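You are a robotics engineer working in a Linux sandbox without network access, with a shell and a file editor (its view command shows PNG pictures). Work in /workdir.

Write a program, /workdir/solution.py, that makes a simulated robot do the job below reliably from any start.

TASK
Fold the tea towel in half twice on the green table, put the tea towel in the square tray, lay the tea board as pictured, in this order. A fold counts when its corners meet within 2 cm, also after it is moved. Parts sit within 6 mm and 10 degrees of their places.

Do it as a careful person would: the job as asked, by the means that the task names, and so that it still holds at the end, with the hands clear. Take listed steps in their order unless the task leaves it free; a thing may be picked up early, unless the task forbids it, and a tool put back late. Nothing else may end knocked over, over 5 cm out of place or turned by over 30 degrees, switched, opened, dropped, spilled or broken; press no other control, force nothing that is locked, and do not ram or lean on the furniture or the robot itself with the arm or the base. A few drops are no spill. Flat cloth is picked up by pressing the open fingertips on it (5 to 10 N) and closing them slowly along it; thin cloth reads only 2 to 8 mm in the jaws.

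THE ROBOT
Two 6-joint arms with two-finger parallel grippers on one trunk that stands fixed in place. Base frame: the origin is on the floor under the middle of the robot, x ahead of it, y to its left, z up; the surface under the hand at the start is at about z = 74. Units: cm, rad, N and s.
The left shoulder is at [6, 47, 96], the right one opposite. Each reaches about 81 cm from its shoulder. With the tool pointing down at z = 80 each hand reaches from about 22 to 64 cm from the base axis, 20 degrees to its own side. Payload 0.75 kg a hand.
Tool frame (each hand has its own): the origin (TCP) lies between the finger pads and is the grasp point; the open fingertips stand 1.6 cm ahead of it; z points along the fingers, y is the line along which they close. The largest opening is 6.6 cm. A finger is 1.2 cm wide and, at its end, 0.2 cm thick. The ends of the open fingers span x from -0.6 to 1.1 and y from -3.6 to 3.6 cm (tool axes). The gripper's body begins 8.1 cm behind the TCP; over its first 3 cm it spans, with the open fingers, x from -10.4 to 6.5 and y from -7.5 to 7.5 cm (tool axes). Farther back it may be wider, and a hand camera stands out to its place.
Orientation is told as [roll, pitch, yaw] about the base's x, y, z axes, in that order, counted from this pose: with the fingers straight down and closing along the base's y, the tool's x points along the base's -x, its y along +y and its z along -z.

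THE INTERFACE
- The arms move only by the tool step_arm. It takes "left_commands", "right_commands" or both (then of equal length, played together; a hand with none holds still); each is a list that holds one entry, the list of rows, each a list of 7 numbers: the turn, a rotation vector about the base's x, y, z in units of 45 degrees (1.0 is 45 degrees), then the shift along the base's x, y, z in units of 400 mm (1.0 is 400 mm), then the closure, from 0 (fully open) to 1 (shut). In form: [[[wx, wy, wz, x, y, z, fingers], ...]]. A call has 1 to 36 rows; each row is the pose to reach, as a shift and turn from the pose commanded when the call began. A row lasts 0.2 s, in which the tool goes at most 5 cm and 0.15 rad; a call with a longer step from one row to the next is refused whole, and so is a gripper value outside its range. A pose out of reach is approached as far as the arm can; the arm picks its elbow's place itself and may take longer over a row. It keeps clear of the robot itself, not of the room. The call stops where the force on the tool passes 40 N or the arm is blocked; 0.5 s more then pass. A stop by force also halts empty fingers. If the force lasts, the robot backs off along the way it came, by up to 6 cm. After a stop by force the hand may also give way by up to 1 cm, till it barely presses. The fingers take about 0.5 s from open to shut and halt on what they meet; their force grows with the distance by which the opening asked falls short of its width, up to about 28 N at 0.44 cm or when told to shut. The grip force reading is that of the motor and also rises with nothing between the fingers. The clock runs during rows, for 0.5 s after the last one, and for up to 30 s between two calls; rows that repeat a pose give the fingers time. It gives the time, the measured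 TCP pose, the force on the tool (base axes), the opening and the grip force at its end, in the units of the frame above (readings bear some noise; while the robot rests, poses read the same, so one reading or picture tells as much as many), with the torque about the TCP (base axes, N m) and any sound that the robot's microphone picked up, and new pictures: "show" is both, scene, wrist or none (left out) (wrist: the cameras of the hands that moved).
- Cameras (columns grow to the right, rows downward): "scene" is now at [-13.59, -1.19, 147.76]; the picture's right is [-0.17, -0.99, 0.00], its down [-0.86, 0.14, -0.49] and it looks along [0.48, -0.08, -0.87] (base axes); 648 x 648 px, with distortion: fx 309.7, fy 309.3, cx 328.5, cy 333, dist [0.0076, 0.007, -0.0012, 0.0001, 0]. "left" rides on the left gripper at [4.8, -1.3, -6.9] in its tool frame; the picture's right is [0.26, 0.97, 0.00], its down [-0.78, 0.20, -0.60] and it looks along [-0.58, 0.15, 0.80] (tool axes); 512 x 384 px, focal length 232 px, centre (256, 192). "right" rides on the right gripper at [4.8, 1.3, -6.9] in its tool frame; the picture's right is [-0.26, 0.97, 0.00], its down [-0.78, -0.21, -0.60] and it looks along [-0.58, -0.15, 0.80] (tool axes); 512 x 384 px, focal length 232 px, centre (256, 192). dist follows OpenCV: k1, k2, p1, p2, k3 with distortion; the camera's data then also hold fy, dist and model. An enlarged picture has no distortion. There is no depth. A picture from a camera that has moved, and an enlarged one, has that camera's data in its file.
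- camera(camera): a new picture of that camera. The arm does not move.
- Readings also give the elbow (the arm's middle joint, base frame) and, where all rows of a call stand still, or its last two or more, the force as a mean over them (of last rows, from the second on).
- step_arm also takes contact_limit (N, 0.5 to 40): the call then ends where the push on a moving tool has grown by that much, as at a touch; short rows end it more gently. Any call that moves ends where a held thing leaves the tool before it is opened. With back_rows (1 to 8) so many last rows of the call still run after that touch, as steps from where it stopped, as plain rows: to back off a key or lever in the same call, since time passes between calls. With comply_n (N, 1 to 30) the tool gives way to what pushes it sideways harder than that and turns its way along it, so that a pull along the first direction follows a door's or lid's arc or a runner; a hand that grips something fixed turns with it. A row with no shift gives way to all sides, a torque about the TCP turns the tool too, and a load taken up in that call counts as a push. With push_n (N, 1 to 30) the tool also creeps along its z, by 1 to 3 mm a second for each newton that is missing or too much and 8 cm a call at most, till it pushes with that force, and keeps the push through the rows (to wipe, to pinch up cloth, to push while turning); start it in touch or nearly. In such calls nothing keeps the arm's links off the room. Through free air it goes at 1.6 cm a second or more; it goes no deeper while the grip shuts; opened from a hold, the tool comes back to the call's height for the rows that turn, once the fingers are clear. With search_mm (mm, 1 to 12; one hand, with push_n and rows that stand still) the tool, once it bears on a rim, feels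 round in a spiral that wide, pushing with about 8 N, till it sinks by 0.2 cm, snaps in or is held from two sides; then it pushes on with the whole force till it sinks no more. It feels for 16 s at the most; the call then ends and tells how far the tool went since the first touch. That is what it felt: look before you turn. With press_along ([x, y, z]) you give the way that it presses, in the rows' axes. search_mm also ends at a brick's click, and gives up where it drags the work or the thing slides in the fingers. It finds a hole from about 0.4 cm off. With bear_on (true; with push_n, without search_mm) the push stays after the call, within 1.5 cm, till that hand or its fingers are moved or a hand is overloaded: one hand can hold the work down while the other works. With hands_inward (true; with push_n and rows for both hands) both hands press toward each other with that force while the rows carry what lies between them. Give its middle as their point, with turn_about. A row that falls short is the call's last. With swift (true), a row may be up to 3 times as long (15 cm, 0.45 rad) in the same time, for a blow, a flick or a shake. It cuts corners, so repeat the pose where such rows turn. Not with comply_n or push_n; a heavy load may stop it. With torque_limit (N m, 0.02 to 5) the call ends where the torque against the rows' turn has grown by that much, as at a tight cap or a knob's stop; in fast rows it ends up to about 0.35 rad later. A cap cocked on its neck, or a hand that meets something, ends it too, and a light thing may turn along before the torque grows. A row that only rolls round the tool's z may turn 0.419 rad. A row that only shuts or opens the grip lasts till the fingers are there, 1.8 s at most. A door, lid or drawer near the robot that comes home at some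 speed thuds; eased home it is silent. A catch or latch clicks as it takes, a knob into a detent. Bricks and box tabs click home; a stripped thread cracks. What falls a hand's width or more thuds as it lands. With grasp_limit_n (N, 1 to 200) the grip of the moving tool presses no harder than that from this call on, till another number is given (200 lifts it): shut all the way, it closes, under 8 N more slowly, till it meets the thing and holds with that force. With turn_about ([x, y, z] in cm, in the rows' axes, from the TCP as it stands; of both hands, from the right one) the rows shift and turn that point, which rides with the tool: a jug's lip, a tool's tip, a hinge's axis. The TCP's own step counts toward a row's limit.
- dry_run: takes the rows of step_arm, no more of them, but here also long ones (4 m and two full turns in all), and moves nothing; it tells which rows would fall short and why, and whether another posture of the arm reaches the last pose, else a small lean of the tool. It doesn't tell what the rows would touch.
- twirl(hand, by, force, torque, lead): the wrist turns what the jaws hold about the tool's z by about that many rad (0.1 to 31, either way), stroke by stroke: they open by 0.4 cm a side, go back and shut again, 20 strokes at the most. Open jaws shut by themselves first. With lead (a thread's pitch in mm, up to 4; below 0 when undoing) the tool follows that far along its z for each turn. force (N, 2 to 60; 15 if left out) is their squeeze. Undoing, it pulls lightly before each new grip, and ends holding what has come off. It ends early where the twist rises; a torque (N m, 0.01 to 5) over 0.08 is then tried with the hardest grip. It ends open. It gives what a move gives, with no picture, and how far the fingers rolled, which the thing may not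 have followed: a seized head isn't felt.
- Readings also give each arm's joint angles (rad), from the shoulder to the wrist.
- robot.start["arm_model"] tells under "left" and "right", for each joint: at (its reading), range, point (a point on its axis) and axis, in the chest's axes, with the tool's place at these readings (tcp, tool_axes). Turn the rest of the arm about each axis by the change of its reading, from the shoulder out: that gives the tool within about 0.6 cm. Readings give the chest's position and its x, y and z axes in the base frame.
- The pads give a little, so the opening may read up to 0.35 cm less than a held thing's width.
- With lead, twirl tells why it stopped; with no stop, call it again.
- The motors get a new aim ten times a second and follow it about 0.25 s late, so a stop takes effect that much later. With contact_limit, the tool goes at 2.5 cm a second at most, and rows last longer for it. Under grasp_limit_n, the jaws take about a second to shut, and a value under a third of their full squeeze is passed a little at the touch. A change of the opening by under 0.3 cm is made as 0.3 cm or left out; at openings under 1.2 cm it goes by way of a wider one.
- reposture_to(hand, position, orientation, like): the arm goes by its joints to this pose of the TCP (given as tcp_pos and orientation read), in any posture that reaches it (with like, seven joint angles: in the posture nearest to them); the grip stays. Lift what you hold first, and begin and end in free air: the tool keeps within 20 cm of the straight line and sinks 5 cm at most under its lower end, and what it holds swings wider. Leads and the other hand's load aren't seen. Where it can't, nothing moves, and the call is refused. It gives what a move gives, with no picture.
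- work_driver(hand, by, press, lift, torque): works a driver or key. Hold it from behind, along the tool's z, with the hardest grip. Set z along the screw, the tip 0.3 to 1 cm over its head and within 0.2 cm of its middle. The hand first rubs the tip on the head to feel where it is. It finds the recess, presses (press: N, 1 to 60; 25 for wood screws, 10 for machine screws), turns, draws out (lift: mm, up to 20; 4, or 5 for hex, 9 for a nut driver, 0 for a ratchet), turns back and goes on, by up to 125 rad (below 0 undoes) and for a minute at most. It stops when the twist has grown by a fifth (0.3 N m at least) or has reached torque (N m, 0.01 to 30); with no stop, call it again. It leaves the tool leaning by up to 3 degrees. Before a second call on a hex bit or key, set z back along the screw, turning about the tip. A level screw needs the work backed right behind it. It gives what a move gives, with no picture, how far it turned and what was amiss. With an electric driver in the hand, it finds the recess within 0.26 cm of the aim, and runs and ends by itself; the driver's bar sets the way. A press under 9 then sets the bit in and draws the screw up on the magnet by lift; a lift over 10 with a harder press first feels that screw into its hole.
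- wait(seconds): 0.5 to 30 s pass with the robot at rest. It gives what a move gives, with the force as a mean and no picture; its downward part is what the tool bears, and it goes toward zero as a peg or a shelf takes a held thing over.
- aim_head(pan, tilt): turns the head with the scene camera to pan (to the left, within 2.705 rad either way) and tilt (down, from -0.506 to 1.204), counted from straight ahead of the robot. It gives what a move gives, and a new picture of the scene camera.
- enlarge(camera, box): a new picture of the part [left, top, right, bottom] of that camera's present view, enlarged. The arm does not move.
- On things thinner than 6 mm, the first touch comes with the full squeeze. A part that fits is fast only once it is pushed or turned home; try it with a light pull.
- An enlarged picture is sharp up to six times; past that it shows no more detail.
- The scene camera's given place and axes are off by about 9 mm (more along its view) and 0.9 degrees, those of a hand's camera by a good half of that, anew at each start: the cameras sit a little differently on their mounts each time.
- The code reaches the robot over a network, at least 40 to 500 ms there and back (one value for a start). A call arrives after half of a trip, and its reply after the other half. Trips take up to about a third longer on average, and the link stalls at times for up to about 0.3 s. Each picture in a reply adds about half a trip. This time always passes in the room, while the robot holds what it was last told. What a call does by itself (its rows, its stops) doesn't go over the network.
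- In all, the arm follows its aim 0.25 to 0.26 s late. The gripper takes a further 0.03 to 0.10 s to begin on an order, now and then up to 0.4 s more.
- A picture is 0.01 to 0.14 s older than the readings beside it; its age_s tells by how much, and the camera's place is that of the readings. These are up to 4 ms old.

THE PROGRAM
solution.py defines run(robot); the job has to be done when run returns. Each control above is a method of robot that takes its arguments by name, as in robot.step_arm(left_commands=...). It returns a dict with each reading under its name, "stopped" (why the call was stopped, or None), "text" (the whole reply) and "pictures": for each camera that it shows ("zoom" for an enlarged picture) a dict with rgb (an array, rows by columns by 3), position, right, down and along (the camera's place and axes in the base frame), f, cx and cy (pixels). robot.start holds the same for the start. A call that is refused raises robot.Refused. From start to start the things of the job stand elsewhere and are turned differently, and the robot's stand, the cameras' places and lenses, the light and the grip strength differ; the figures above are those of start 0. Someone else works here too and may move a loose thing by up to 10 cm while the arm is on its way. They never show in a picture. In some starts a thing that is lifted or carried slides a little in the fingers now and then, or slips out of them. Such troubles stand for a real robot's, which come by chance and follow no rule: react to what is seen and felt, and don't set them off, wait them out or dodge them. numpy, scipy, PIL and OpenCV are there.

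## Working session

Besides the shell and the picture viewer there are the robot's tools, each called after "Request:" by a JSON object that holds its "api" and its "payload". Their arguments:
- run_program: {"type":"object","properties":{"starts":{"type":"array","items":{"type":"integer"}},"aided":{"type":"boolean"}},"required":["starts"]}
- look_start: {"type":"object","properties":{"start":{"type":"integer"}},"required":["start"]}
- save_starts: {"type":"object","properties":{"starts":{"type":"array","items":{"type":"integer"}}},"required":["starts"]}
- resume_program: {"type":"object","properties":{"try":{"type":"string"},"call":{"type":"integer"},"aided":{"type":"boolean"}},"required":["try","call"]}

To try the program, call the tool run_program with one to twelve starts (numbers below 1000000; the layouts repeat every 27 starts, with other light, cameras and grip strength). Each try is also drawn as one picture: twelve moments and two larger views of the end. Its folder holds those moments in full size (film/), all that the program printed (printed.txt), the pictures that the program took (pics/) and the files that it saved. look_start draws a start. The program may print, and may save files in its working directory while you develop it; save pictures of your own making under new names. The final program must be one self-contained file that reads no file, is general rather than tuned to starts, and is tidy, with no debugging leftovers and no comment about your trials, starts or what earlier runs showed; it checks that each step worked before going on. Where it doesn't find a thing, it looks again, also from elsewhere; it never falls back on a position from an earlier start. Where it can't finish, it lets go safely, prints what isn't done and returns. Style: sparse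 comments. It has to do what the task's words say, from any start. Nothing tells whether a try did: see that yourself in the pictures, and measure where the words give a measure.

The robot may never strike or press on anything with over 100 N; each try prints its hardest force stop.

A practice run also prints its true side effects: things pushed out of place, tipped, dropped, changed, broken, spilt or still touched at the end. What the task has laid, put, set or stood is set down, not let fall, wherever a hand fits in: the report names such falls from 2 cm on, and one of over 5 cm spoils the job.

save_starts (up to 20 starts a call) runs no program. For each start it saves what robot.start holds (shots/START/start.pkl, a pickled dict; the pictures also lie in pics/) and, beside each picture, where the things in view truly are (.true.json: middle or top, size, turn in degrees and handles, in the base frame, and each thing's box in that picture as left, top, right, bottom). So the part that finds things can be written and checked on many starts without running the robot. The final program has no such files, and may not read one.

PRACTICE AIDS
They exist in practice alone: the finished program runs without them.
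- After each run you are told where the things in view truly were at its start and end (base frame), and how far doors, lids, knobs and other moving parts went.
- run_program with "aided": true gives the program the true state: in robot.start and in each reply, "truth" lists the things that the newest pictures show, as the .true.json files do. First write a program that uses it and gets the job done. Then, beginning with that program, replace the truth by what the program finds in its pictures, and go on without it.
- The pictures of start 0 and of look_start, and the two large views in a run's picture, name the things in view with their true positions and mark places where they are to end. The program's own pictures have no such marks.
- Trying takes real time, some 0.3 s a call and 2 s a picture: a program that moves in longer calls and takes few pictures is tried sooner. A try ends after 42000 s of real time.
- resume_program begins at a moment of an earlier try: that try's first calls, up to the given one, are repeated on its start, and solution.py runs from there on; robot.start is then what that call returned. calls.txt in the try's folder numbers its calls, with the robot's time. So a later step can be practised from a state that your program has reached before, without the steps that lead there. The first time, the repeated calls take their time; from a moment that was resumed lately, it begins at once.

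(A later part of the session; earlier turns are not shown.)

```bash
cd /workdir && cat src/b_board.py src/c_things.py
```

```text
# ---------------------------------------------------------------- the tea board, also the calibration target

BOARD_SIZE = np.array([20.0, 30.0])
DECK = TABLE + 1.6
POT_RING = np.array([0.0, 8.8])
STAND_RINGS = np.array([[0.0, -3.0], [4.8, -10.0], [-4.8, -10.0]])


def board_marks():
    """Points and tangents along the board's four rings and four slots, in its own frame."""
    angles = np.linspace(0, 2 * np.pi, 48, endpoint=False)
    points, tangents = [], []
    for centre, radius in [(POT_RING, 3.138)] + [(ring, 3.235) for ring in STAND_RINGS]:
        points.append(at(centre + radius * heading(angles), DECK + 0.13))
        tangents.append(at(heading(angles + np.pi / 2), 0.0))
    for k in range(4):
        points.append(at(np.c_[np.linspace(-6.3, 6.3, 10), np.full(10, 1.4 + k)], DECK + 0.01))
        tangents.append(np.tile([1.0, 0.0, 0.0], (10, 1)))
    return np.vstack(points), np.vstack(tangents)


MARKS, MARK_TANGENTS = board_marks()
ON_RING = np.arange(len(MARKS)) < 4 * 48


def on_board(board, points):
    """From the frame of a thing at (x, y, yaw) to the base frame."""
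    points = np.asarray(points, float)
    n = points.shape[-1]
    return points @ rz(board[2])[:n, :n].T + at(board, 0.0)[:n]


def probe_marks(view, board, reach):
    """Find the dark line nearest to each mark: its pixel, its normal, and whether it shows."""
    rgb = view.rgb.astype(np.float32)
    green = cv2.GaussianBlur(rgb[..., 1], (0, 0), 0.6) + 4
    level = np.log(green)
    wood = ((rgb[..., 0] > 1.2 * rgb[..., 2]) & (rgb[..., 1] > 18) & (rgb[..., 1] > 0.53 * rgb[..., 0]))
    wood = wood.astype(np.float32)
    points = on_board(board, MARKS)
    pixels = view.project(points)
    normals = unit(view.project(on_board(board, MARKS + 0.01 * MARK_TANGENTS)) - pixels)[:, ::-1] * [1, -1]
    scale = view.pixels_per_cm(points)[:, None]
    steps, width = np.linspace(-reach, reach, 81) * scale, 0.3 * scale + 1

    def across(image, offsets):
        return sample(image, pixels[:, None] + offsets[..., None] * normals[:, None])

    ridge = (np.minimum(across(level, steps - width), across(level, steps + width))
             - sum(across(level, steps + k * width / 3) for k in (-1, 0, 1)) / 3)
    ridge *= np.minimum(across(wood, steps - width), across(wood, steps + width))
    found = np.take_along_axis(steps, ridge.argmax(1)[:, None], 1)
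    for _ in range(2):
        offsets = found + np.linspace(-1, 1, 21) * width
        profile = across(green, offsets) + 1e-3
        ground = profile[:, :1] + (profile[:, -1:] - profile[:, :1]) * np.linspace(0, 1, 21)
        dark = np.clip(0.9 - profile / ground, 1e-9, None)
        found = (dark * offsets).sum(1, keepdims=True) / dark.sum(1, keepdims=True)
    return pixels + found * normals, normals, (ridge.max(1) > 0.22) & view.inside(pixels, 4)


def ring_votes(view, grid):
    rgb = grid.rectify(view, view.rgb, DECK + 0.13).astype(np.float32) + 4
    rgb = cv2.GaussianBlur(rgb, (0, 0), 0.7)
    redness = np.log(rgb[..., 0] / rgb[..., 1]) - 0.5 * np.log(rgb[..., 1])
    size = int(1.1 / grid.step) | 1
    thin = cv2.morphologyEx(redness, cv2.MORPH_TOPHAT, np.ones((size, size), np.uint8))
    thin = np.minimum(thin, 0.6) * (rgb[..., 0] > 1.3 * rgb[..., 1])
    return grid.ring_mean(thin, 2.85, 3.5) - grid.ring_mean(thin, 1.0, 2.4)


def search_board(view, grid, yaws):
    """The (x, y, yaw) at which the four rings show best, and how well."""
    votes = ring_votes(view, grid)
    best, board = -1.0, None
    for yaw in yaws:
        shifts = on_board([0, 0, yaw], np.vstack([POT_RING, STAND_RINGS])) / grid.step
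        total = sum(cv2.warpAffine(votes, np.c_[np.eye(2), -shift[::-1]], grid.shape[::-1]) for shift in shifts)
        if total.max() > best:
            best, board = total.max(), np.append(grid.peak(total), yaw)
    return board, best


def fit_marks(moved, size):
    """Fit the parameters of moved(x) -> (view, board) to the marks; gives them and their covariance."""
    x = np.zeros(size)
    for reach in (1.0, 0.7, 0.5, 0.4, 0.3, 0.25):
        view, board = moved(x)
        pixels, normals, seen = probe_marks(view, board, reach)
        seen &= ON_RING | (reach < 0.45)
        if seen.sum() < 30:
            return None

        def misfit(x):
            camera, place = moved(x)
            return ((camera.project(on_board(place, MARKS[seen])) - pixels[seen]) * normals[seen]).sum(1)

        scale = np.median(view.pixels_per_cm(on_board(board, MARKS)))
        fit = least_squares(misfit, x, loss="soft_l1" if reach > 0.45 else "cauchy", f_scale=0.2 * reach * scale)
        x = fit.x
    if np.sum(np.abs(fit.fun) < 0.07 * scale) < 70:
        return None
    return x, np.linalg.inv(fit.jac.T @ fit.jac + 1e-6 * np.eye(size)) * (0.05 * scale) ** 2


def camera_on_board(view, board):
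    """Pose of a camera in the board's frame, from the marks alone, with its covariance."""
    centre, origin = at([0, 0], DECK), np.zeros(3)
    grid, yaws = Grid(board[:2] - 26, board[:2] + 26, 0.2), board[2] + np.radians(np.arange(-12, 13, 3))
    sight = unit(at(board, DECK) - view.position)
    across = unit(np.cross(sight, UP))
    tilts = [turn(nod * across + roll * sight) for nod in np.linspace(-0.14, 0.14, 9) for roll in (-0.07, 0, 0.07)]
    guesses = [view.placed(view.position, tilt @ view.axes) for tilt in tilts]
    found = [(guess, *search_board(guess, grid, yaws)) for guess in guesses]
    for guess, seen, _ in sorted(found, key=lambda entry: -entry[2])[:3]:
        position, axes = rz(-seen[2]) @ (guess.position - at(seen, 0.0)), rz(-seen[2]) @ guess.axes

        def moved(x):
            return view.placed(centre + turn(x[:3]) @ (position - centre) + x[3:], turn(x[:3]) @ axes), origin

        fit = fit_marks(moved, 6)
        if fit is not None:
            camera = moved(fit[0])[0]
            lever = np.eye(6)
            lever[3:, :3] = np.cross(np.eye(3), camera.position - centre).T
            return camera.position, camera.axes, lever @ fit[1] @ lever.T
    return None


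def adjust(rig, sightings, board):
    """Solve for the errors of both arms and all cameras, and for the board's place."""
    spread = np.r_[ARM_SPREAD, ARM_SPREAD, [0.015] * 3, [1.0] * 3, 5.0, 5.0, 0.3]
    usual = np.r_[ARM_USUAL, ARM_USUAL, np.zeros(9)]
    part = {"left": slice(0, 18), "right": slice(18, 36), "scene": slice(36, 42)}
    jitter = np.diag([0.001] * 3 + [0.03] * 3) ** 2
    weights = [np.linalg.cholesky(np.linalg.inv(cov + jitter)).T for _, _, (_, _, cov) in sightings]

    def misfit(x):
        place, out = board + x[42:], [(x - usual) / spread]
        for (camera, view, (position, axes, _)), weight in zip(sightings, weights):
            p, a = rig.true_camera(camera, view, x[part[camera]])
            back = rz(-place[2])
            out.append(weight @ np.r_[turn_vector(back @ a @ axes.T), back @ (p - at(place, 0.0)) - position])
        return np.concatenate(out)

    fit = least_squares(misfit, usual, x_scale=spread)
    rig.errors = {hand: fit.x[part[hand]] for hand in HANDS}
    rig.head_errors = fit.x[part["scene"]]
    return board + fit.x[42:], norm(fit.fun[45:].reshape(-1, 6))


def facing(position, target, off_axis, spin):
    """Tool axes that show the hand camera a target at an angle from the fingers."""
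    sight = unit(target - position - 7 * UP)
    return turn(sight * spin) @ rz(angle_of(sight)) @ ry(off_axis - np.arccos(-sight[2])) @ FINGERS_DOWN


# Per view: x, y (for the right hand from the board), z, the angle off the fingers, the roll about the line of sight.
CALIBRATION_VIEWS = [
    {"left": (30, 8, 100, 0.25, -0.6), "right": (6, 2, 100, 0.2, -1.0)},
    {"left": (50, 35, 99, 0.4, -1.1), "right": (-19, 6, 96, 0.6, -1.1)},
    {"left": (26, 39, 105, 0.4, 0.5), "right": (-19, 12, 93, 0.2, -0.3)},
    {"left": (51, 6, 102, 0.5, 0.9), "right": (-11, -11, 93, 0.2, 0.7)},
    {"left": (28, 6, 100, 0.6, 1.2), "right": (4, -13, 99, 0.2, 0.8)},
]


def calibrate(rig, panorama):
    """Look at the board with all cameras from several postures; gives the board's place."""
    board, _ = search_board(panorama, Grid(*WORK_AREA, 0.2), np.radians(np.arange(0, 360, 3)))
    sighting = camera_on_board(panorama, board)
    if sighting is None:
        raise Trouble("the tea board is not in sight")
    sightings = [("scene", panorama, sighting)]
    for views in CALIBRATION_VIEWS:
        goals = {}
        for hand, (x, y, z, off_axis, spin) in views.items():
            position = at(np.array([x, y]) + (board[:2] if hand == "right" else 0), z)
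            goals[hand] = [(position, facing(position, at(board, DECK), off_axis, spin), JAW)]
        rig.move(goals)
        for hand in HANDS:
            known = any(camera == hand for camera, _, _ in sightings)
            view = rig.raw_look(hand, on_board(board, MARKS), 4 if known else 12)
            sighting = camera_on_board(rig.calibrated(hand, view), board)
            if sighting is not None:
                sightings.append((hand, view, sighting))
        board, misfits = adjust(rig, sightings, board)
    while misfits.max() > 8 and len(sightings) > 9:
        sightings.pop(1 + int(np.argmax(misfits[1:])))
        board, misfits = adjust(rig, sightings, board)
    if misfits.max() > 8 or any(sum(camera == hand for camera, _, _ in sightings) < 4 for hand in HANDS):
        raise Trouble("the views of the tea board do not agree")
    return board


# ---------------------------------------------------------------- finding the tea things

@dataclass(frozen=True)
class Kind:
    name: str
    count: int
    outline: tuple  # as (radius, height)
    rims: tuple     # circular edges, as (radius, height)
    face: str       # the tone inside the first rim
    grip: float     # height at which the fingers hold it
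    depth: float    # how far the fingertips go past that
    width: float    # between the fingers there
    sink: float     # how deep it sits in its place

    @property
    def radius(self):
        return max(radius for radius, _ in self.outline)

    @property
    def height(self):
        return self.outline[-1][1]

    @property
    def span(self):
        return 6.6 if self is POT else self.radius

    def jaws(self, clearance=1.2):
        """The opening that leaves the fingers clear of it; the pot is held from inside its mouth."""
        return 0.6 if self is POT else min(JAW, self.width + 2 * clearance)


STAND = Kind("cup stand", 3, ((2.85, 0), (2.85, 1.15)), ((2.85, 1.15), (1.83, 1.15)), "clay",
             grip=0.85, depth=0.4, width=5.7, sink=0.3)
CUP = Kind("cup", 3, ((1.55, 0), (2.45, 1.5), (2.7, 4.0)), ((2.7, 4.0), (2.42, 4.0)), "white",
           grip=3.6, depth=1.4, width=5.4, sink=0.4)
POT = Kind("pot", 1, ((2.5, 0), (3.25, 1.2), (3.4, 2.5), (3.15, 3.6), (2.35, 5.6)), ((2.05, 5.6),), "dark clay",
           grip=5.6, depth=1.3, width=2.2, sink=0.3)
INFUSER = Kind("infuser", 1, ((1.75, 0), (2.4, 3.55)), ((2.4, 3.55), (1.54, 3.55)), "steel",
               grip=3.45, depth=0.8, width=4.8, sink=3.35)
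LID = Kind("lid", 1, ((1.4, 0), (2.5, 0.5), (2.5, 0.7), (0.7, 3.0)), ((2.5, 0.7),), "clay",
           grip=2.4, depth=0.65, width=1.4, sink=0.5)
KINDS = (POT, CUP, INFUSER, STAND, LID)
# The centre lines of the pot's handle and spout, as (distance from the axis toward the handle, height, radius).
POT_LIMBS = (np.array([[3.0, 4.35, 0.4], [4.1, 4.55, 0.4], [5.1, 4.75, 0.4], [5.9, 4.3, 0.4], [6.15, 3.3, 0.4],
                       [5.9, 2.4, 0.4], [5.1, 1.95, 0.4], [3.4, 1.65, 0.4]]),
             np.array([[-3.4, 2.7, 0.8], [-4.6, 3.2, 0.65], [-5.2, 4.2, 0.45], [-5.55, 5.0, 0.35]]))
CIRCLE = heading(np.linspace(0, 2 * np.pi, 72, endpoint=False))


@dataclass(eq=False)
class Thing:
    kind: Kind
    foot: np.ndarray
    yaw: float = 0.0
    proof: float = 0.0


def fill_hull(mask, pixels, value=1):
    hull = cv2.convexHull(np.round(np.reshape(pixels, (-1, 2))).astype(np.int32))
    cv2.fillConvexPoly(mask, hull, value)
    return mask


def silhouette(view, thing):
    mask = np.zeros(view.rgb.shape[:2], np.uint8)
    fill_hull(mask, view.project(thing.foot + np.vstack([at(r * CIRCLE, z) for r, z in thing.kind.outline])))
    for limb in POT_LIMBS if thing.kind is POT else ():
        points = thing.foot + at(limb[:, :1] * heading(thing.yaw), limb[:, 1])
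        discs = view.project(points)[:, None] + (limb[:, 2] * view.pixels_per_cm(points))[:, None, None] * CIRCLE
        for k in range(len(limb) - 1):
            fill_hull(mask, discs[k:k + 2])
    return mask


def fit_rims(view, kind, guess, reach):
    """The foot near a guess at which a kind's rims show best, and the share of them that shows."""
    step, n = 0.04, int(reach / 0.04)
    half = n + int(kind.rims[0][0] / step) + 3
    grid = Grid(guess[:2] - half * step, guess[:2] + (half + 0.5) * step, step)
    pixel = 1 / step / view.pixels_per_cm(guess)
    blur = max(0.7, 0.6 * pixel)
    plane = cv2.GaussianBlur(grid.rectify(view, view.levels, guess[2] + kind.rims[0][1]), (0, 0), blur)
    dx, dy = (slope * np.float32(np.hypot(blur, 1.2 * pixel)) for slope in np.gradient(plane, axis=(0, 1)))
    xx, xy, yy = (dx * dx).sum(-1), (dx * dy).sum(-1), (dy * dy).sum(-1)
    votes = []
    for radius, _ in kind.rims:
        for c, s in CIRCLE.tolist():
            i, j = round(half - n + radius * c / step), round(half - n + radius * s / step)
            window = np.s_[i:i + 2 * n + 1, j:j + 2 * n + 1]
            across = np.abs(c * c * xx[window] + 2 * c * s * xy[window] + s * s * yy[window])
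            edge = np.maximum(np.sqrt(across) - 2 * np.sqrt(np.abs(xx[window] + yy[window] - across)), 0)
            votes.append(edge / (edge + 0.08))
    score = cv2.GaussianBlur(np.mean(votes, 0), (0, 0), 1.0)
    i, j = np.unravel_index(np.argmax(score), score.shape)
    return guess + [(i - n) * step, (j - n) * step, 0], np.mean(np.array(votes)[:, i, j] > 0.25)


def pot_yaw(view, foot):
    pixel, pad = view.project(foot + 3 * UP), 9 * view.pixels_per_cm(foot)
    (left, top), (right, bottom) = np.maximum(pixel - pad, 0).astype(int), (pixel + pad).astype(int)
    part = View(view.rgb[top:bottom, left:right], view.f, view.centre - [left, top], view.position, view.axes)
    red, light, blue = np.moveaxis(view.levels[top:bottom, left:right], -1, 0)
    worth = np.clip((red + blue - 2 * light - 0.22) / 0.15, -1, 1) * (red - light > 0.2) - (red - light < 0.1)

    def best(yaws):
        return max(yaws, key=lambda yaw: (worth * silhouette(part, Thing(POT, foot, yaw))).sum())

    return best(best(np.radians(np.arange(0, 360, 5))) + np.radians(np.arange(-4, 5)))


def find(view, kind, low, high, floor):
    """Things of a kind that stand at a height within a box, the best shown first."""
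    grid = Grid(np.subtract(low, 4), np.add(high, 4), 0.2)
    edge, height = kind.rims[0]
    face = grid.rectify(view, view.tones[kind.face], floor + height)
    match = grid.ring_mean(face, 0, edge - 0.25) - 0.65 * grid.ring_mean(face, edge + 0.3, edge + 1.0)
    match = cv2.GaussianBlur(match, (0, 0), 1.5) * np.all((grid.xy >= low) & (grid.xy <= high), -1)
    found = []
    for _ in range(15):
        if match.max() < 0.4:
            break
        guess = at(grid.peak(match), floor)
        match[norm(grid.xy - guess[:2]) < 3.0] = 0
        foot, proof = fit_rims(view, kind, guess, 0.8)
        if proof > 0.4:
            found.append(Thing(kind, foot, pot_yaw(view, foot) if kind is POT else 0.0, proof))
    return sorted(found, key=lambda thing: -thing.proof)
```

```bash
cd /workdir && cat src/d_scene.py src/e_porter.py
```

```text
# ---------------------------------------------------------------- what stands where

TRAY_SIZE = np.array([21.5, 21.5])
TRAY_FLOOR, TRAY_RIM, BOARD_RIM = TABLE + 0.5, TABLE + 3.0, TABLE + 2.2
SQUARE = np.array([[1.0, 1.0], [-1.0, 1.0], [-1.0, -1.0], [1.0, -1.0]]) / 2
MAP = Grid(*WORK_AREA, 0.4)


def within(place, size, xy):
    return np.all(np.abs((xy[..., :2] - place[:2]) @ rz(place[2])[:2, :2]) <= size / 2, -1)


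def enclosing_box(points):
    """Place (x, y, yaw) and size of the least rectangle round some points, with its shorter side first."""
    centre, size, degrees = cv2.minAreaRect(np.float32(points))
    return np.append(centre, np.radians(degrees + 90 * (size[0] > size[1]))), np.sort(size)


def wooden_box(view, size):
    grid = Grid(*WORK_AREA, 0.15)
    wood = grown(shrunk(grid.rectify(view, view.tones["wood"], TABLE + 1.3) > 0.5, 1), 1)
    labels, _ = ndimage.label(grown(wood, 3))
    for label in np.flatnonzero(np.bincount(labels[wood]) * grid.step ** 2 > 100):
        place, sides = enclosing_box(grid.outline(wood & (labels == label)))
        if np.all((sides > size - 1.5) & (sides < size + 3.5)):
            return place
    return None


def towel_patch(view, grid, others):
    """The cells that the towel covers: its checks, and the white between them."""
    cloth, blue, navy, lit = (grid.rectify(view, view.tones[tone] * ~others, TABLE + 0.3) > 0.5
                              for tone in ("cloth", "blue", "navy", "lit"))
    checked = np.min([grid.ring_mean(mask, 0, 4.5) for mask in (navy, blue & ~navy & lit, cloth & ~blue)], 0)
    if checked.max() < 0.07:
        return np.zeros(grid.shape, bool)
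    speck = 0.25 / grid.step
    near = grid.distance_to(grown(shrunk(blue, speck), speck)) < 2.2
    labels, _ = ndimage.label(near & shrunk(grown(cloth, speck), speck))
    totals = np.bincount(labels[checked > checked.max() / 2])
    return ndimage.binary_fill_holes(labels == 1 + np.argmax(totals[1:]))


class Scene:
    """The board, the tray, the tea things, the towel and whatever else is in the way, as last seen."""

    def __init__(self, rig, board, view):
        self.rig, self.board, self.tray = rig, board, None
        self.board_box = wooden_box(view, BOARD_SIZE)
        self.loose, self.laid = [], []
        self.study(view)

    def survey(self):
        self.rig.park()
        self.study(self.rig.calibrated("scene", self.rig.raw_panorama()))

    def study(self, view):
        self.view = view
        self.follow_board(wooden_box(view, BOARD_SIZE))
        tray = wooden_box(view, TRAY_SIZE)
        self.tray = self.tray if tray is None else tray
        if self.tray is None:
            raise Trouble("the tray is not in sight")
        self.loose = []
        known = self.spot(view, *WORK_AREA)
        self.towel = towel_patch(view, MAP, known)
        for place, size, top in ((self.board, BOARD_SIZE, BOARD_RIM), (self.tray, TRAY_SIZE, TRAY_RIM)):
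            box = on_board(place, SQUARE * (size + 0.6))
            known |= fill_hull(np.zeros(known.shape, np.uint8), view.project(np.r_[at(box, TABLE), at(box, top)])) > 0
        self.map_clutter(view, known)

    def follow_board(self, box):
        if box is None or self.board_box is None:
            return
        turned = wrap(2 * (box[2] - self.board_box[2])) / 2
        if norm(box[:2] - self.board_box[:2]) > 0.4 or abs(turned) > 0.03:
            motion = np.append(box[:2], turned)
            for thing in self.laid:
                thing.foot = on_board(motion, thing.foot - at(self.board_box, 0.0))
                thing.yaw += turned
            self.board = np.append(on_board(motion, self.board[:2] - self.board_box[:2]), self.board[2] + turned)
            self.board_box = box

    def missing(self, kind):
        return kind.count - sum(thing.kind is kind for thing in self.loose + self.laid)

    def spot(self, view, low, high):
        """Add the things that a view shows and that are not known yet; gives the pixels of all known ones."""
        known = np.zeros(view.rgb.shape[:2], bool)
        for thing in self.laid + self.loose:
            known |= silhouette(view, thing) > 0
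        found = [thing for kind in KINDS if self.missing(kind) for thing in find(view, kind, low, high, TABLE)]
        for thing in found:
            thing.proof -= 0.15 * (thing.kind is LID)
        for thing in sorted(found, key=lambda thing: -thing.proof):
            pixels = silhouette(view, thing) > 0
            if thing.proof > 0.6 and self.missing(thing.kind) and known[pixels].mean() < 0.5:
                rim = thing.kind.rims[0][1]
                raised = at(view.on_plane(view.project(thing.foot + rim * UP), DECK + rim), DECK)
                if within(self.board, BOARD_SIZE, raised):
                    thing.foot = raised
                self.loose.append(thing)
                known |= pixels
        return grown(known, 3)

    def map_clutter(self, view, known):
        """The table's extent, and the heights of unknown things as far as their silhouettes allow."""
        green = shrunk(MAP.rectify(view, view.tones["green"] * view.tones["lit"], TABLE) > 0.5, 2)
        labels, _ = ndimage.label(green)
        green &= np.bincount(labels[green], minlength=labels.max() + 1)[labels] > 300
        top = np.argwhere(grown(green, 2) | within(self.board, BOARD_SIZE, MAP.xy))[:, ::-1]
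        self.ground = fill_hull(np.zeros(MAP.shape, np.uint8), top) > 0
        strange = np.float32(grown(shrunk((view.tones["green"] == 0) & ~known, 2), 2))
        column = shrunk(self.ground, 3) & (MAP.rectify(view, view.tones["seen"], TABLE) > 0.5)
        rise = np.zeros(MAP.shape)
        for height in np.arange(0.3, 16):
            column &= MAP.rectify(view, 1 - strange, TABLE + height) < 0.5
            rise += column
        self.clutter = TABLE + np.where(grown(self.towel, 2), 0, np.where(rise > 15, 30, np.minimum(rise, 8)))

    def floor(self, xy):
        if within(self.board, BOARD_SIZE, xy):
            return DECK
        return TRAY_FLOOR if within(self.tray, TRAY_SIZE, xy) else TABLE

    def heights(self, without=(), towel=4.0):
        heights = np.maximum(self.clutter, TABLE + self.towel * np.minimum(0.5 + MAP.distance_to(~self.towel), towel))
        for place, size, rim, floor in ((self.board, BOARD_SIZE, BOARD_RIM, DECK),
                                        (self.tray, TRAY_SIZE, TRAY_RIM, TRAY_FLOOR)):
            level = np.where(within(place, size - 1.8, MAP.xy), floor, rim)
            heights = np.maximum(heights, level * within(place, size, MAP.xy))
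        for thing in self.loose + self.laid:
            if thing not in without:
                heights = np.maximum(heights, np.maximum(body_heights(thing), limb_heights(thing)))
        return heights


def body_heights(thing):
    radii, heights = np.array(thing.kind.outline[::-1]).T
    widest = np.argmax(radii) + 1
    distance = norm(MAP.xy - thing.foot[:2])
    return (thing.foot[2] + np.interp(distance, radii[:widest], heights[:widest])) * (distance < radii.max())


def limb_heights(thing):
    limbs = thing.kind is POT and within(np.append(thing.foot[:2], thing.yaw), np.array([13.0, 1.2]), MAP.xy)
    return (thing.foot[2] + 5.3) * limbs * np.ones(MAP.shape)


# ---------------------------------------------------------------- planning grasps and ways

LEANS = np.radians([0, 10, 20, 30, 38, 45, 50, 55, 60])
YAWS = np.radians(np.arange(0, 360, 10))


@cache
def gripper_points(opening):
    """Points on the gripper's hull in tool axes, each with how far it lies behind the fingertips."""
    points = [[x, side * (opening / 2 + y), TIP - back] for back in (0, 0.7, 1.4, 2.2, 3.5, 5, 6.5, 8) for side in (1, -1)
              for x in (-0.6 - 0.1 * back, 0, 0.6 + 0.22 * back) for y in (0, 0.3 + 0.33 * back)]
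    points += [[x, y, -6.4] for x in (3.0, 6.5) for y in (-3.5, 0, 3.5)]
    points += [[x, y, z] for x in np.linspace(-10.4, 6.5, 7) for y in np.linspace(-7.5, 7.5, 6) for z in (-8.1, -12)]
    points += [[x, y, -19] for x in (-5, 0, 5) for y in (-4, 0, 4)]
    return np.array(points), np.minimum(TIP - np.array(points)[:, 2], 9)


class Room:
    """Tells how far the gripper stays from a map of heights."""

    def __init__(self, heights):
        self.levels = TABLE + np.r_[np.arange(0, 10, 0.25), 20]
        self.gaps = np.stack([MAP.distance_to(heights > level + 0.01) for level in self.levels]) - MAP.step / 2

    def spare(self, position, axes, opening):
        points, back = gripper_points(opening)
        points = position + points @ axes.T
        level = np.searchsorted(self.levels, points[:, 2] + 0.05 - 0.1 * back) - 1
        gaps = self.gaps[(np.maximum(level, 0), *MAP.index(points))]
        return np.where((level < 0) & (back > 2), -1, gaps - 0.08 * back).min()


def grasp_pose(thing, lean, yaw):
    kind, axes = thing.kind, tool(yaw, lean, yaw)
    height = kind.grip + (0.1 if kind is POT else 0.3) * np.sin(lean)
    return thing.foot + height * UP + (kind.depth - TIP) * axes[:, 2], axes


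def grasp_costs(hand, thing, room):
    """What each grasp costs, by lean and by yaw from the thing's own; infinite if blocked or out of reach."""
    costs = np.full((len(LEANS), len(YAWS)), np.inf)
    distance = norm((thing.foot - SHOULDER[hand])[:2])
    off = np.abs(wrap(thing.yaw + YAWS - bearing(hand, thing.foot)))
    for row, lean in enumerate(LEANS):
        near_enough = np.hypot(distance - 22 * np.sin(lean) * np.cos(off), 20 * np.sin(lean) * np.sin(off)) < 60
        for column in np.flatnonzero(near_enough & (off < (1.5 if row else 2.7))):
            position, axes = grasp_pose(thing, lean, thing.yaw + YAWS[column])
            spare = room.spare(position, axes, thing.kind.jaws())
            effort = strain(hand, position, axes) if spare > 0.1 else 1
            if effort < 1:
                costs[row, column] = 1.5 * effort ** 2 + 3 * max(0, 1 - spare) + 0.15 * off[column]
    return costs + LEANS[:, None] * (1.5 if thing.kind in (CUP, INFUSER, LID) else 2.5)


@dataclass
class Plan:
    cost: float
    hand: str
    lean: float
    taking: float   # the hand's yaw from the thing's own, where it is taken and where it is set down
    setting: float


def best_plan(kind, taking, setting):
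    """Join the grasp costs of both hands at two places. The pot keeps its yaw in the hand."""
    plans = []
    for hand in HANDS:
        if kind is POT:
            total = taking[hand] + setting[hand]
            row, first = np.unravel_index(np.argmin(total), total.shape)
            last = first
        else:
            total = taking[hand].min(1) + setting[hand].min(1)
            row = np.argmin(total)
            first, last = np.argmin(taking[hand][row]), np.argmin(setting[hand][row])
        plans.append(Plan(total.min(), hand, LEANS[row], YAWS[first], YAWS[last]))
    return min(plans, key=lambda plan: plan.cost)


def shortest_way(cost, start, end):
    """The cheapest way over the map, smoothed, in steps of about 1 cm."""
    cost = cost[::2, ::2]
    node = np.arange(cost.size).reshape(cost.shape)
    pairs = [(node[:-1], node[1:]), (node[:, :-1], node[:, 1:]), (node[:-1, :-1], node[1:, 1:]),
             (node[:-1, 1:], node[1:, :-1])]
    a, b = (np.concatenate([pair[k].ravel() for pair in pairs]) for k in (0, 1))
    xy = MAP.xy[::2, ::2].reshape(-1, 2)
    graph = coo_matrix((norm(xy[a] - xy[b]) * (cost.flat[a] + cost.flat[b]), (a, b)), shape=(cost.size,) * 2)
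    first, last = (np.argmin(norm(xy - point[:2])) for point in (start, end))
    onward = dijkstra(graph, directed=False, indices=last, return_predecessors=True)[1]
    nodes = [first]
    while nodes[-1] != last:
        nodes.append(onward[nodes[-1]])
    way = np.vstack([start[:2], xy[nodes][1:-1], end[:2]])
    straight = np.linspace(way[0], way[-1], len(way))
    way[1:-1] = (straight + ndimage.gaussian_filter1d(way - straight, 1.5, axis=0))[1:-1]
    return way


def carry_route(scene, thing, place, plan):
    """Waypoints that keep a held thing low, round what stands in the way where that is possible."""
    hand, kind = plan.hand, thing.kind
    heights = scene.heights([thing], towel=6.5).astype(np.float32)
    tall = heights > TABLE + 20
    heights[tall] = TABLE
    radius = norm(MAP.xy - SHOULDER[hand][:2])
    ends = [norm((end.foot - SHOULDER[hand])[:2]) for end in (thing, place)]
    awkward = np.maximum(radius - max(*ends, 55), 0) + np.maximum(min(*ends, 27 + 20 * np.sin(plan.lean)) - radius, 0)
    rise = cv2.dilate(heights, disc((kind.span + 2.4) / MAP.step)) - TABLE
    awkward += 3 * np.maximum(13 - MAP.distance_to(tall), 0) + 2 * ~shrunk(scene.ground, 6)
    way = shortest_way(1 + 0.3 * rise ** 2 + 5 * awkward, thing.foot, place.foot)
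    offs = [wrap(end.yaw + yaw - bearing(hand, end.foot)) for end, yaw in ((thing, plan.taking), (place, plan.setting))]
    count = int(max(len(way) / 3.2, abs(offs[1] - offs[0]) / 0.1)) + 2
    way = np.stack([np.interp(np.linspace(0, len(way) - 1, count), np.arange(len(way)), v) for v in way.T], 1)
    padded = cv2.dilate(heights, disc(1.2 / MAP.step))
    body = np.vstack([at(radius * CIRCLE[::4], 0.0) for radius in np.arange(0.1, kind.radius + 0.2, 0.7)])
    poses, needs = [], []
    for xy, off in zip(way, np.linspace(*offs, count)):
        yaw = bearing(hand, xy) + off
        position, axes = grasp_pose(Thing(kind, at(xy, 0.0)), plan.lean, yaw)
        points = [at(xy, 0.0) + body, position + gripper_points(kind.width)[0] @ axes.T]
        for limb in POT_LIMBS if kind is POT else ():
            points.append(at(xy + limb[:, :1] * heading(yaw - plan.taking), limb[:, 1] - 0.8))
        points = np.vstack(points)
        poses.append((position, axes))
        needs.append(np.max(padded[MAP.index(points)] - points[:, 2]) + 1.7)
    needs = ndimage.maximum_filter1d(needs, 3)
    needs = np.max([need - 2.5 * np.abs(np.arange(count) - k) for k, need in enumerate(needs)], 0)
    return [(position + need * UP, axes, None) for (position, axes), need in zip(poses, needs)]
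```

```bash
cd /workdir && cat src/f_hands.py exp/dev.py exp/e5.py build.sh L.py
```

```text
# ---------------------------------------------------------------- moving the tea things

CRUISE = TABLE + 13.5
LOOK_BACK = 6.5


def other(hand):
    return HANDS[1 - HANDS.index(hand)]


class Porter:
    """Picks up the tea things and sets them down."""

    def __init__(self, rig, scene):
        self.rig, self.scene = rig, scene

    def options(self, thing, place, room=None):
        """Grasp costs for a thing as if it stood at a place."""
        under = [laid for laid in self.scene.laid if norm((laid.foot - place.foot)[:2]) < 1.5]
        room = room or Room(self.scene.heights([thing, *under]))
        return {hand: grasp_costs(hand, place, room) for hand in HANDS}

    def free_spots(self, thing, cost, count):
        """The best places for a thing on the bare table, by a map of costs."""
        span = thing.kind.span
        gap = MAP.distance_to(self.scene.heights([thing]) > TABLE) - span
        cost = cost + 4 * np.maximum(2.6 - gap, 0) ** 2
        cost[(gap < 1.4) | (MAP.distance_to(~self.scene.ground) < thing.kind.radius + 2.8)] = np.inf
        for _ in range(count):
            if cost.min() == np.inf:
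                return
            xy = MAP.peak(-cost)
            yield Thing(thing.kind, at(xy, TABLE), thing.yaw)
            cost[norm(MAP.xy - xy) < 3.5] = np.inf

    def stepping_stones(self, thing, taking, setting):
        """Stops on the table on the way to a place, each with the cost of the whole way and the plan to get there."""
        room = Room(self.scene.heights([thing]))
        takers = [hand for hand in HANDS if np.isfinite(taking[hand]).any()]
        if not takers:
            return
        far = [np.min([norm(MAP.xy - SHOULDER[hand][:2]) for hand in hands], 0) for hands in (takers, ["right"])]
        cost = sum(np.abs(np.clip(reach, 40, 54) - reach) for reach in far) + 0.05 * norm(MAP.xy - thing.foot[:2])
        for spot in self.free_spots(thing, cost, 10):
            there = self.options(thing, spot, room)
            for steps in range(0, len(YAWS), 2) if thing.kind is POT else [0]:
                turned = {hand: np.roll(costs, -steps, 1) for hand, costs in there.items()}
                first, second = best_plan(thing.kind, taking, turned), best_plan(thing.kind, turned, setting)
                stop = Thing(thing.kind, spot.foot, spot.yaw + YAWS[steps])
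                yield first.cost + second.cost + 0.03 * norm(spot.foot - thing.foot) + 1.0, stop, first

    def workable(self, thing, place, plan):
        return plan.cost < np.inf and all(strain(plan.hand, position, axes) < 1.1
                                          for position, axes, _ in carry_route(self.scene, thing, place, plan))

    def next_leg(self, thing, place):
        """Where a thing goes next on its way to a place, and by which plan; None if there is no way."""
        taking, setting = self.options(thing, thing), self.options(thing, place)
        direct = best_plan(thing.kind, taking, setting)
        if direct.cost < 3.5 and self.workable(thing, place, direct):
            return place, direct
        legs = [(direct.cost, place, direct), *self.stepping_stones(thing, taking, setting)]
        for cost, stop, plan in sorted(legs, key=lambda leg: leg[0])[:60]:
            if cost < np.inf and self.workable(thing, stop, plan):
                return stop, plan
        return None

    def fly(self, hand, position, axes, opening):
        """Bring an empty hand to a pose from above, with the other hand out of the way."""
        rig = self.rig
        if norm(rig.position(other(hand)) - PARK[other(hand)]) > 5:
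            rig.park([other(hand)])
        here, top = rig.position(hand), max(CRUISE, position[2] + 1.5)
        way = [(at(here, top), None, None)] if here[2] < top - 1 else []
        rig.move({hand: way + [(at(position, top), axes, opening), (position, None, None)]})

    def observe(self, hand, thing):
        """A thing as the hand's camera sees it near where it should be, or None."""
        kind = thing.kind
        view = self.rig.look(hand, thing.foot + kind.rims[0][1] * UP, kind.span + 1.5)
        foot, proof = fit_rims(view, kind, thing.foot, 1.2)
        return Thing(kind, foot, pot_yaw(view, foot) if kind is POT else 0.0, proof) if proof > 0.55 else None

    def approach(self, hand, position, axes, back, entry, tolerance):
        """Come to a pose against the direction back, lined up before the last stretch, the entry."""
        rig = self.rig
        for attempt in range(3):
            for gap in (1.3, 0.7, 0.3):
                if rig.go(hand, position + (entry + gap) * back, axes, rows=2, speed=2.0):
                    return False
                error = rig.position(hand) - position - (entry + gap) * back
                lined_up = norm(np.cross(error, back)) < tolerance * (1 + attempt / 2 + (gap < 0.5) / 2)
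                if lined_up and gap < 1 and abs(error @ back) < 0.25:
                    break
            if lined_up:
                break
            rig.go(hand, position + (entry + 2.2) * back, axes)
        else:
            return False
        for gap in (entry / 2, 0.0) if entry > 2 else (0.0,):
            if rig.go(hand, position + gap * back, axes, rows=2, speed=0.7):
                return False
        if (rig.position(hand) - position) @ back > 0.15:
            rig.go(hand, position, axes)
        return abs((rig.position(hand) - position) @ back) < 0.45

    def let_go(self, hand, kind):
        position, axes = self.rig.pose(hand)
        self.rig.move({hand: [(None, None, kind.jaws(0.6))] * 2 + [
            (position - 2 * axes[:, 2], None, None), (position - LOOK_BACK * axes[:, 2], None, kind.jaws())]}, rows=2)

    def holds(self, hand, kind):
        return -0.75 < self.rig.opening(hand) - kind.width < 0.45

    def take(self, thing, plan):
        rig, hand, kind = self.rig, plan.hand, thing.kind
        yaw = thing.yaw + plan.taking
        position, axes = grasp_pose(thing, plan.lean, yaw)
        self.fly(hand, position - LOOK_BACK * axes[:, 2], axes, kind.jaws())
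        seen = self.observe(hand, thing)
        if seen is None:
            return False
        thing.foot = seen.foot
        position, axes = grasp_pose(thing, plan.lean, yaw)
        entry = kind.height - kind.grip + kind.depth + kind.radius * np.sin(plan.lean) / 2
        if self.approach(hand, position, axes, -axes[:, 2], entry, 0.2):
            rig.move({hand: [(None, None, kind.width + 1.0 if kind is POT else 0.0)] * 2}, grasp_limit_n=20)
            if self.holds(hand, kind):
                return True
        self.let_go(hand, kind)
        return False

    def in_hand(self, hand, kind, foot):
        """Where a held thing's foot really is, given where it should be."""
        view = self.rig.look(hand, foot + kind.rims[0][1] * UP, kind.rims[0][0] + 1.0)
        seen, proof = fit_rims(view, kind, foot, 0.7)
        return seen if proof > 0.4 else foot

    def carry(self, thing, place, plan):
        """Take a thing to a place. Tells whether it was seen there in the end; the scene is kept up to date."""
        rig, hand, kind = self.rig, plan.hand, thing.kind
        if not self.take(thing, plan):
            return False
        position, axes = rig.pose(hand)
        offset = axes.T @ (thing.foot - position) * [1, 0, 1]
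        seated = place.foot[2] > TABLE
        entry, drop = kind.sink * seated, 0.6 * (kind is INFUSER and seated)
        route = carry_route(self.scene, thing, place, plan)
        goal, axes = grasp_pose(place, plan.lean, place.yaw + plan.setting)
        hover = goal + (entry + 2.2) * UP
        route += [(at(hover, max(hover[2] + 0.8, route[-1][0][2])), None, None), (hover, None, None)]
        done = not rig.move({hand: route[:1] + route}, speed=3.4) and self.holds(hand, kind)
        if done:
            if seated:
                position, held = rig.pose(hand)
                offset = held.T @ (self.in_hand(hand, kind, position + held @ offset) - position)
            goal = place.foot + drop * UP - axes @ offset
            done = self.approach(hand, goal, axes, UP, entry - drop, 0.12 if seated else 0.6)
        self.let_go(hand, kind)
        seen = self.observe(hand, place) if done else None
        if seen is not None:
            thing.foot, thing.yaw = seen.foot, seen.yaw
        return seen is not None

    def bring(self, thing, place):
        """Carry a thing to a place, by stops on the table if need be."""
        for _ in range(4):
            leg = self.next_leg(thing, place)
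            if leg is None or not self.carry(thing, *leg):
                return False
            if leg[0] is place:
                return True
        return False

    def ease(self, thing):
        return min(costs.min() for costs in self.options(thing, thing).values())

    def set_aside(self, thing, keep_out):
        """Move a thing to a free spot of the table outside an area."""
        taking, room = self.options(thing, thing), Room(self.scene.heights([thing]))
        takers = [hand for hand in HANDS if np.isfinite(taking[hand]).any()]
        if not takers:
            return False
        reach = np.min([norm(MAP.xy - SHOULDER[hand][:2]) for hand in takers], 0)
        margin = MAP.distance_to(keep_out) - thing.kind.span
        cost = np.abs(np.clip(reach, 28, 56) - reach) + 0.05 * norm(MAP.xy - thing.foot[:2]) + np.maximum(4 - margin, 0)
        legs = []
        for rank, spot in enumerate(self.free_spots(thing, np.where(margin > 0.5, cost, np.inf), 10)):
            plan = best_plan(thing.kind, taking, self.options(thing, spot, room))
            legs.append((plan.cost + 0.3 * rank, spot, plan))
        for _, spot, plan in sorted(legs, key=lambda leg: leg[0]):
            if self.workable(thing, spot, plan):
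                return self.carry(thing, spot, plan)
        return False

    def make_way(self, thing):
        """Move the nearest neighbour that can be taken away from a thing that cannot."""
        for neighbour in sorted(self.scene.loose, key=lambda near: norm(near.foot - thing.foot))[1:4]:
            if self.ease(neighbour) < np.inf:
                return self.set_aside(neighbour, norm(MAP.xy - thing.foot[:2]) < 13)
        return False

    def search(self):
        """Look over the table with the hands' cameras for things that the head does not see."""
        for hand, side in (("right", -1), ("left", 1)):
            for x, y in ((30, 22), (30, 52), (48, 50), (48, 20), (36, 0)):
                if not any(self.scene.missing(kind) for kind in KINDS):
                    return
                position = np.array([x, side * y, TABLE + 27])
                self.fly(hand, position, facing(position, at([x + 18, side * y], TABLE), 0.65, 0.0), JAW)
                view = self.rig.calibrated(hand, self.rig.raw_look(hand, position - 27 * UP, 60))
                self.scene.spot(view, [x - 5, side * y - 22], [x + 38, side * y + 22])

    def lay(self, kind, place_now):
        """Put a thing of a kind in its place on the board, and see that it sits there."""
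        scene = self.scene
        for _ in range(7):
            scene.survey()
            if not any(thing.kind is kind for thing in scene.loose):
                self.search()
            place = place_now()
            choice = [(self.ease(thing) + 0.03 * norm(thing.foot - place.foot), thing)
                      for thing in scene.loose if thing.kind is kind]
            if not choice:
                continue
            cost, thing = min(choice, key=lambda entry: entry[0])
            if cost == np.inf:
                self.make_way(thing)
                continue
            for slack in (1.0, 1.3, 1.6):
                if not self.bring(thing, place):
                    break
                if norm((thing.foot - place.foot)[:2]) < 0.25 * slack and abs(wrap(thing.yaw - place.yaw)) < 0.08 * slack:
                    scene.loose.remove(thing)
                    scene.laid.append(thing)
                    return thing
        raise Trouble(f"a {kind.name} could not be put in its place")

    def lay_board(self):
        scene = self.scene
        rings = sorted(STAND_RINGS, key=lambda ring: -norm(on_board(scene.board, ring) - SHOULDER["right"][:2]))
        stands = [self.lay(STAND, lambda: Thing(STAND, at(on_board(scene.board, ring), DECK))) for ring in rings]
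        for stand in stands:
            self.lay(CUP, lambda: Thing(CUP, stand.foot + 0.8 * UP))
        pot = self.lay(POT, lambda: Thing(POT, at(on_board(scene.board, POT_RING), DECK), scene.board[2]))
        self.lay(INFUSER, lambda: Thing(INFUSER, pot.foot + 2.25 * UP))
        self.lay(LID, lambda: Thing(LID, pot.foot + 5.3 * UP))


import pickle, time, sys
np.set_printoptions(linewidth=200,suppress=True,precision=2)
_log=open('log.txt','w'); _t0=time.time()
def log(*a): print(*a,file=_log,flush=True)
class Spy:
    def __init__(s,robot): s._r=robot; s.start=robot.start; s.Refused=robot.Refused; s.n=0; s.truth={}; s.t=0; s._note(robot.start)
    def _note(s,r):
        s.t=r.get('time_s',s.t)
        if r.get('truth'):
            s.things=r['truth']; s.truth.update({t['name']:t for t in r['truth']})
    def __getattr__(s,k):
        f=getattr(s._r,k)
        def g(**kw):
            r=f(**kw); s.n+=1; s._note(r)
            if r.get('stopped'): log('   [call',s.n,'stopped]',r['stopped'][:90])
            return r
        return g
def say(rig,h,tag=''):
    l=rig.reading; p,R=rig.pose(h)
    log(f'#{rig.robot.n} t={rig.robot.t} rt={time.time()-_t0:.0f}',tag,h,p,lean_and_yaw(h,p,R),'F',l[h+'_ft_force'],'open',l[h+'_opening'],l[h+'_grip_force'])
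_adj=adjust
def adjust(rig,s,b):
    b,m=_adj(rig,s,b); log('adjust',b,[c[0][0] for c in s],m); return b,m
def dump_cal(rig,board,**kw):
    pickle.dump(dict(errors=rig.errors,head=rig.head_errors,board=board,mount=rig.mount,lens=rig.lens['scene'].__dict__,**kw),open('calib.pkl','wb'))
import functools, traceback
def trace(cls,*names):
    for name in names:
        def wrapit(f,name=name):
            @functools.wraps(f)
            def g(self,*a,**k):
                def sh(x):
                    if isinstance(x,Thing): return f'{x.kind.name}{x.foot}y{x.yaw:.2f}p{x.proof:.2f}'
                    if isinstance(x,Kind): return x.name
                    if isinstance(x,Plan): return f'<{x.hand} c{x.cost:.1f} l{np.degrees(x.lean):.0f} {np.degrees(x.taking):.0f}>{np.degrees(x.setting):.0f}>'
                    if isinstance(x,np.ndarray): return str(x) if x.size<9 else '.'
                    if isinstance(x,(tuple,list)): return '('+','.join(map(sh,x))+')'
                    if callable(x): return 'f'
                    if isinstance(x,float): return f'{x:.2f}'
                    return str(x)[:60]
                rb=self.rig.robot; pre=' '.join(map(sh,a)); n0=rb.n
                r=f(self,*a,**k)
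                log(f'#{n0}-{rb.n} t={rb.t} rt={time.time()-_t0:.0f} {name} {pre} -> {sh(r)}')
                return r
            return g
        setattr(cls,name,wrapit(getattr(cls,name)))
def begin(robot):
    robot=Spy(robot); rig=Rig(robot); rig.park(); rig.aim_head(-0.08,0.87); pano=rig.raw_panorama(); board=calibrate(rig,pano)
    scene=Scene(rig,board,rig.calibrated('scene',pano)); dump_cal(rig,board,pano=pano.__dict__)
    log('scene',board,scene.tray,[(t.kind.name,t.foot[:2],round(t.proof,2)) for t in scene.loose])
    b=robot.truth.get('bamboo tea board'); robot.gauge=np.array(b['centre'][:2])-board[:2] if b else np.zeros(2); log('gauge',robot.gauge)
    return robot,rig,scene
KN={'cup stand':'cup stand','cup':'celadon cup','pot':'small clay pot','infuser':'steel infuser','lid':'clay lid'}
def true_of(rig,scene,kind,foot):
    T=[t for t in getattr(rig.robot,'things',[]) if t['name']==KN[kind.name]]
    if not T: return None
    t=min(T,key=lambda t:norm(np.array(t['centre'][:2])-foot[:2]))
    return np.r_[np.array(t['centre'][:2])-rig.robot.gauge,t['foot_top_z'][0]],t.get('tilt')
def watch_porter():
    trace(Porter,'approach','take','carry','lay','set_aside','search')
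    for name in ('observe','in_hand'):
        def w(f,name=name):
            def g(self,hand,a,*b):
                r=f(self,hand,a,*b); kind=a if b else a.kind; exp=b[0] if b else a.foot; got=r if b else (r.foot if r else None)
                t=true_of(self.rig,self.scene,kind,exp)
                log(f'   #{self.rig.robot.n} {name} {kind.name} exp',exp,'seen-exp',None if got is None else got-exp,'true-exp',t and t[0]-exp,'tilt',t and t[1],'' if b or not r else f'proof {r.proof:.2f} yaw {r.yaw:.2f}','open',self.rig.opening(hand))
                return r
            return g
        setattr(Porter,name,w(getattr(Porter,name)))
    def wg(f):
        def g(self,hand,position=None,axes=None,opening=None,**k):
            r=f(self,hand,position,axes,opening,**k)
            if position is not None: log('      go',position,'err',self.position(hand)-position)
            return r
        return g
    Rig.go=wg(Rig.go)
def final_report(rig,scene):
    rig.park(); rig.look('scene',at(scene.board,TABLE),22); T=rig.robot.things
    b=[t for t in T if 'tea board' in t['name']][0]; B=np.array([*b['centre'][:2],np.radians(b['yaw'])])
    for t in T:
        if t['name'] in KN.values():
            p=(np.array(t['centre'][:2])-B[:2])@rz(B[2])[:2,:2]; R=np.vstack([POT_RING,STAND_RINGS]); d=(p-R)[np.argmin(norm(p-R))]
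            log('FINAL',t['name'],d,'off %.2f'%norm(d),t['foot_top_z'],'tilt',t['tilt'],'yaw',t['yaw']-b['yaw'] if 'pot' in t['name'] else '')
watch_porter()
def run(robot):
    robot,rig,scene=begin(robot)
    try: Porter(rig,scene).lay_board()
    except Exception: log(traceback.format_exc()); print('FAILED')
    final_report(rig,scene)
#!/bin/bash
# build.sh            -> final; build.sh exp/eN.py -> with dev hooks
cd /workdir
if [ -z "$1" ]; then cat src/*.py > solution.py; else cat src/*.py exp/dev.py "$@" > solution.py; fi
python3 -c "import ast;ast.parse(open('solution.py').read())"
import glob,json,pickle,os
exec(''.join(open(f).read() for f in sorted(glob.glob('/workdir/src/*.py'))))
np.set_printoptions(linewidth=200,suppress=True,precision=2)
def load(f):
    p=json.load(open(f[:-4]+'.json')); p['rgb']=cv2.imread(f)[...,::-1].copy(); return View.of(p)
def save(f,rgb): cv2.imwrite(f,np.ascontiguousarray(rgb[...,::-1]))
def asview(d): return View(d['rgb'],d['f'],d['centre'],d['position'],d['axes'])
def rig_of(d):
    c=pickle.load(open(d+'/calib.pkl','rb')); r=Rig.__new__(Rig); r.errors=c['errors']; r.head_errors=c['head']; r.mount=c['mount']; r.green={k:load(d+f'/pics/000_{k}.png').table_colour() for k in ('scene','left','right')}; return r,c
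```

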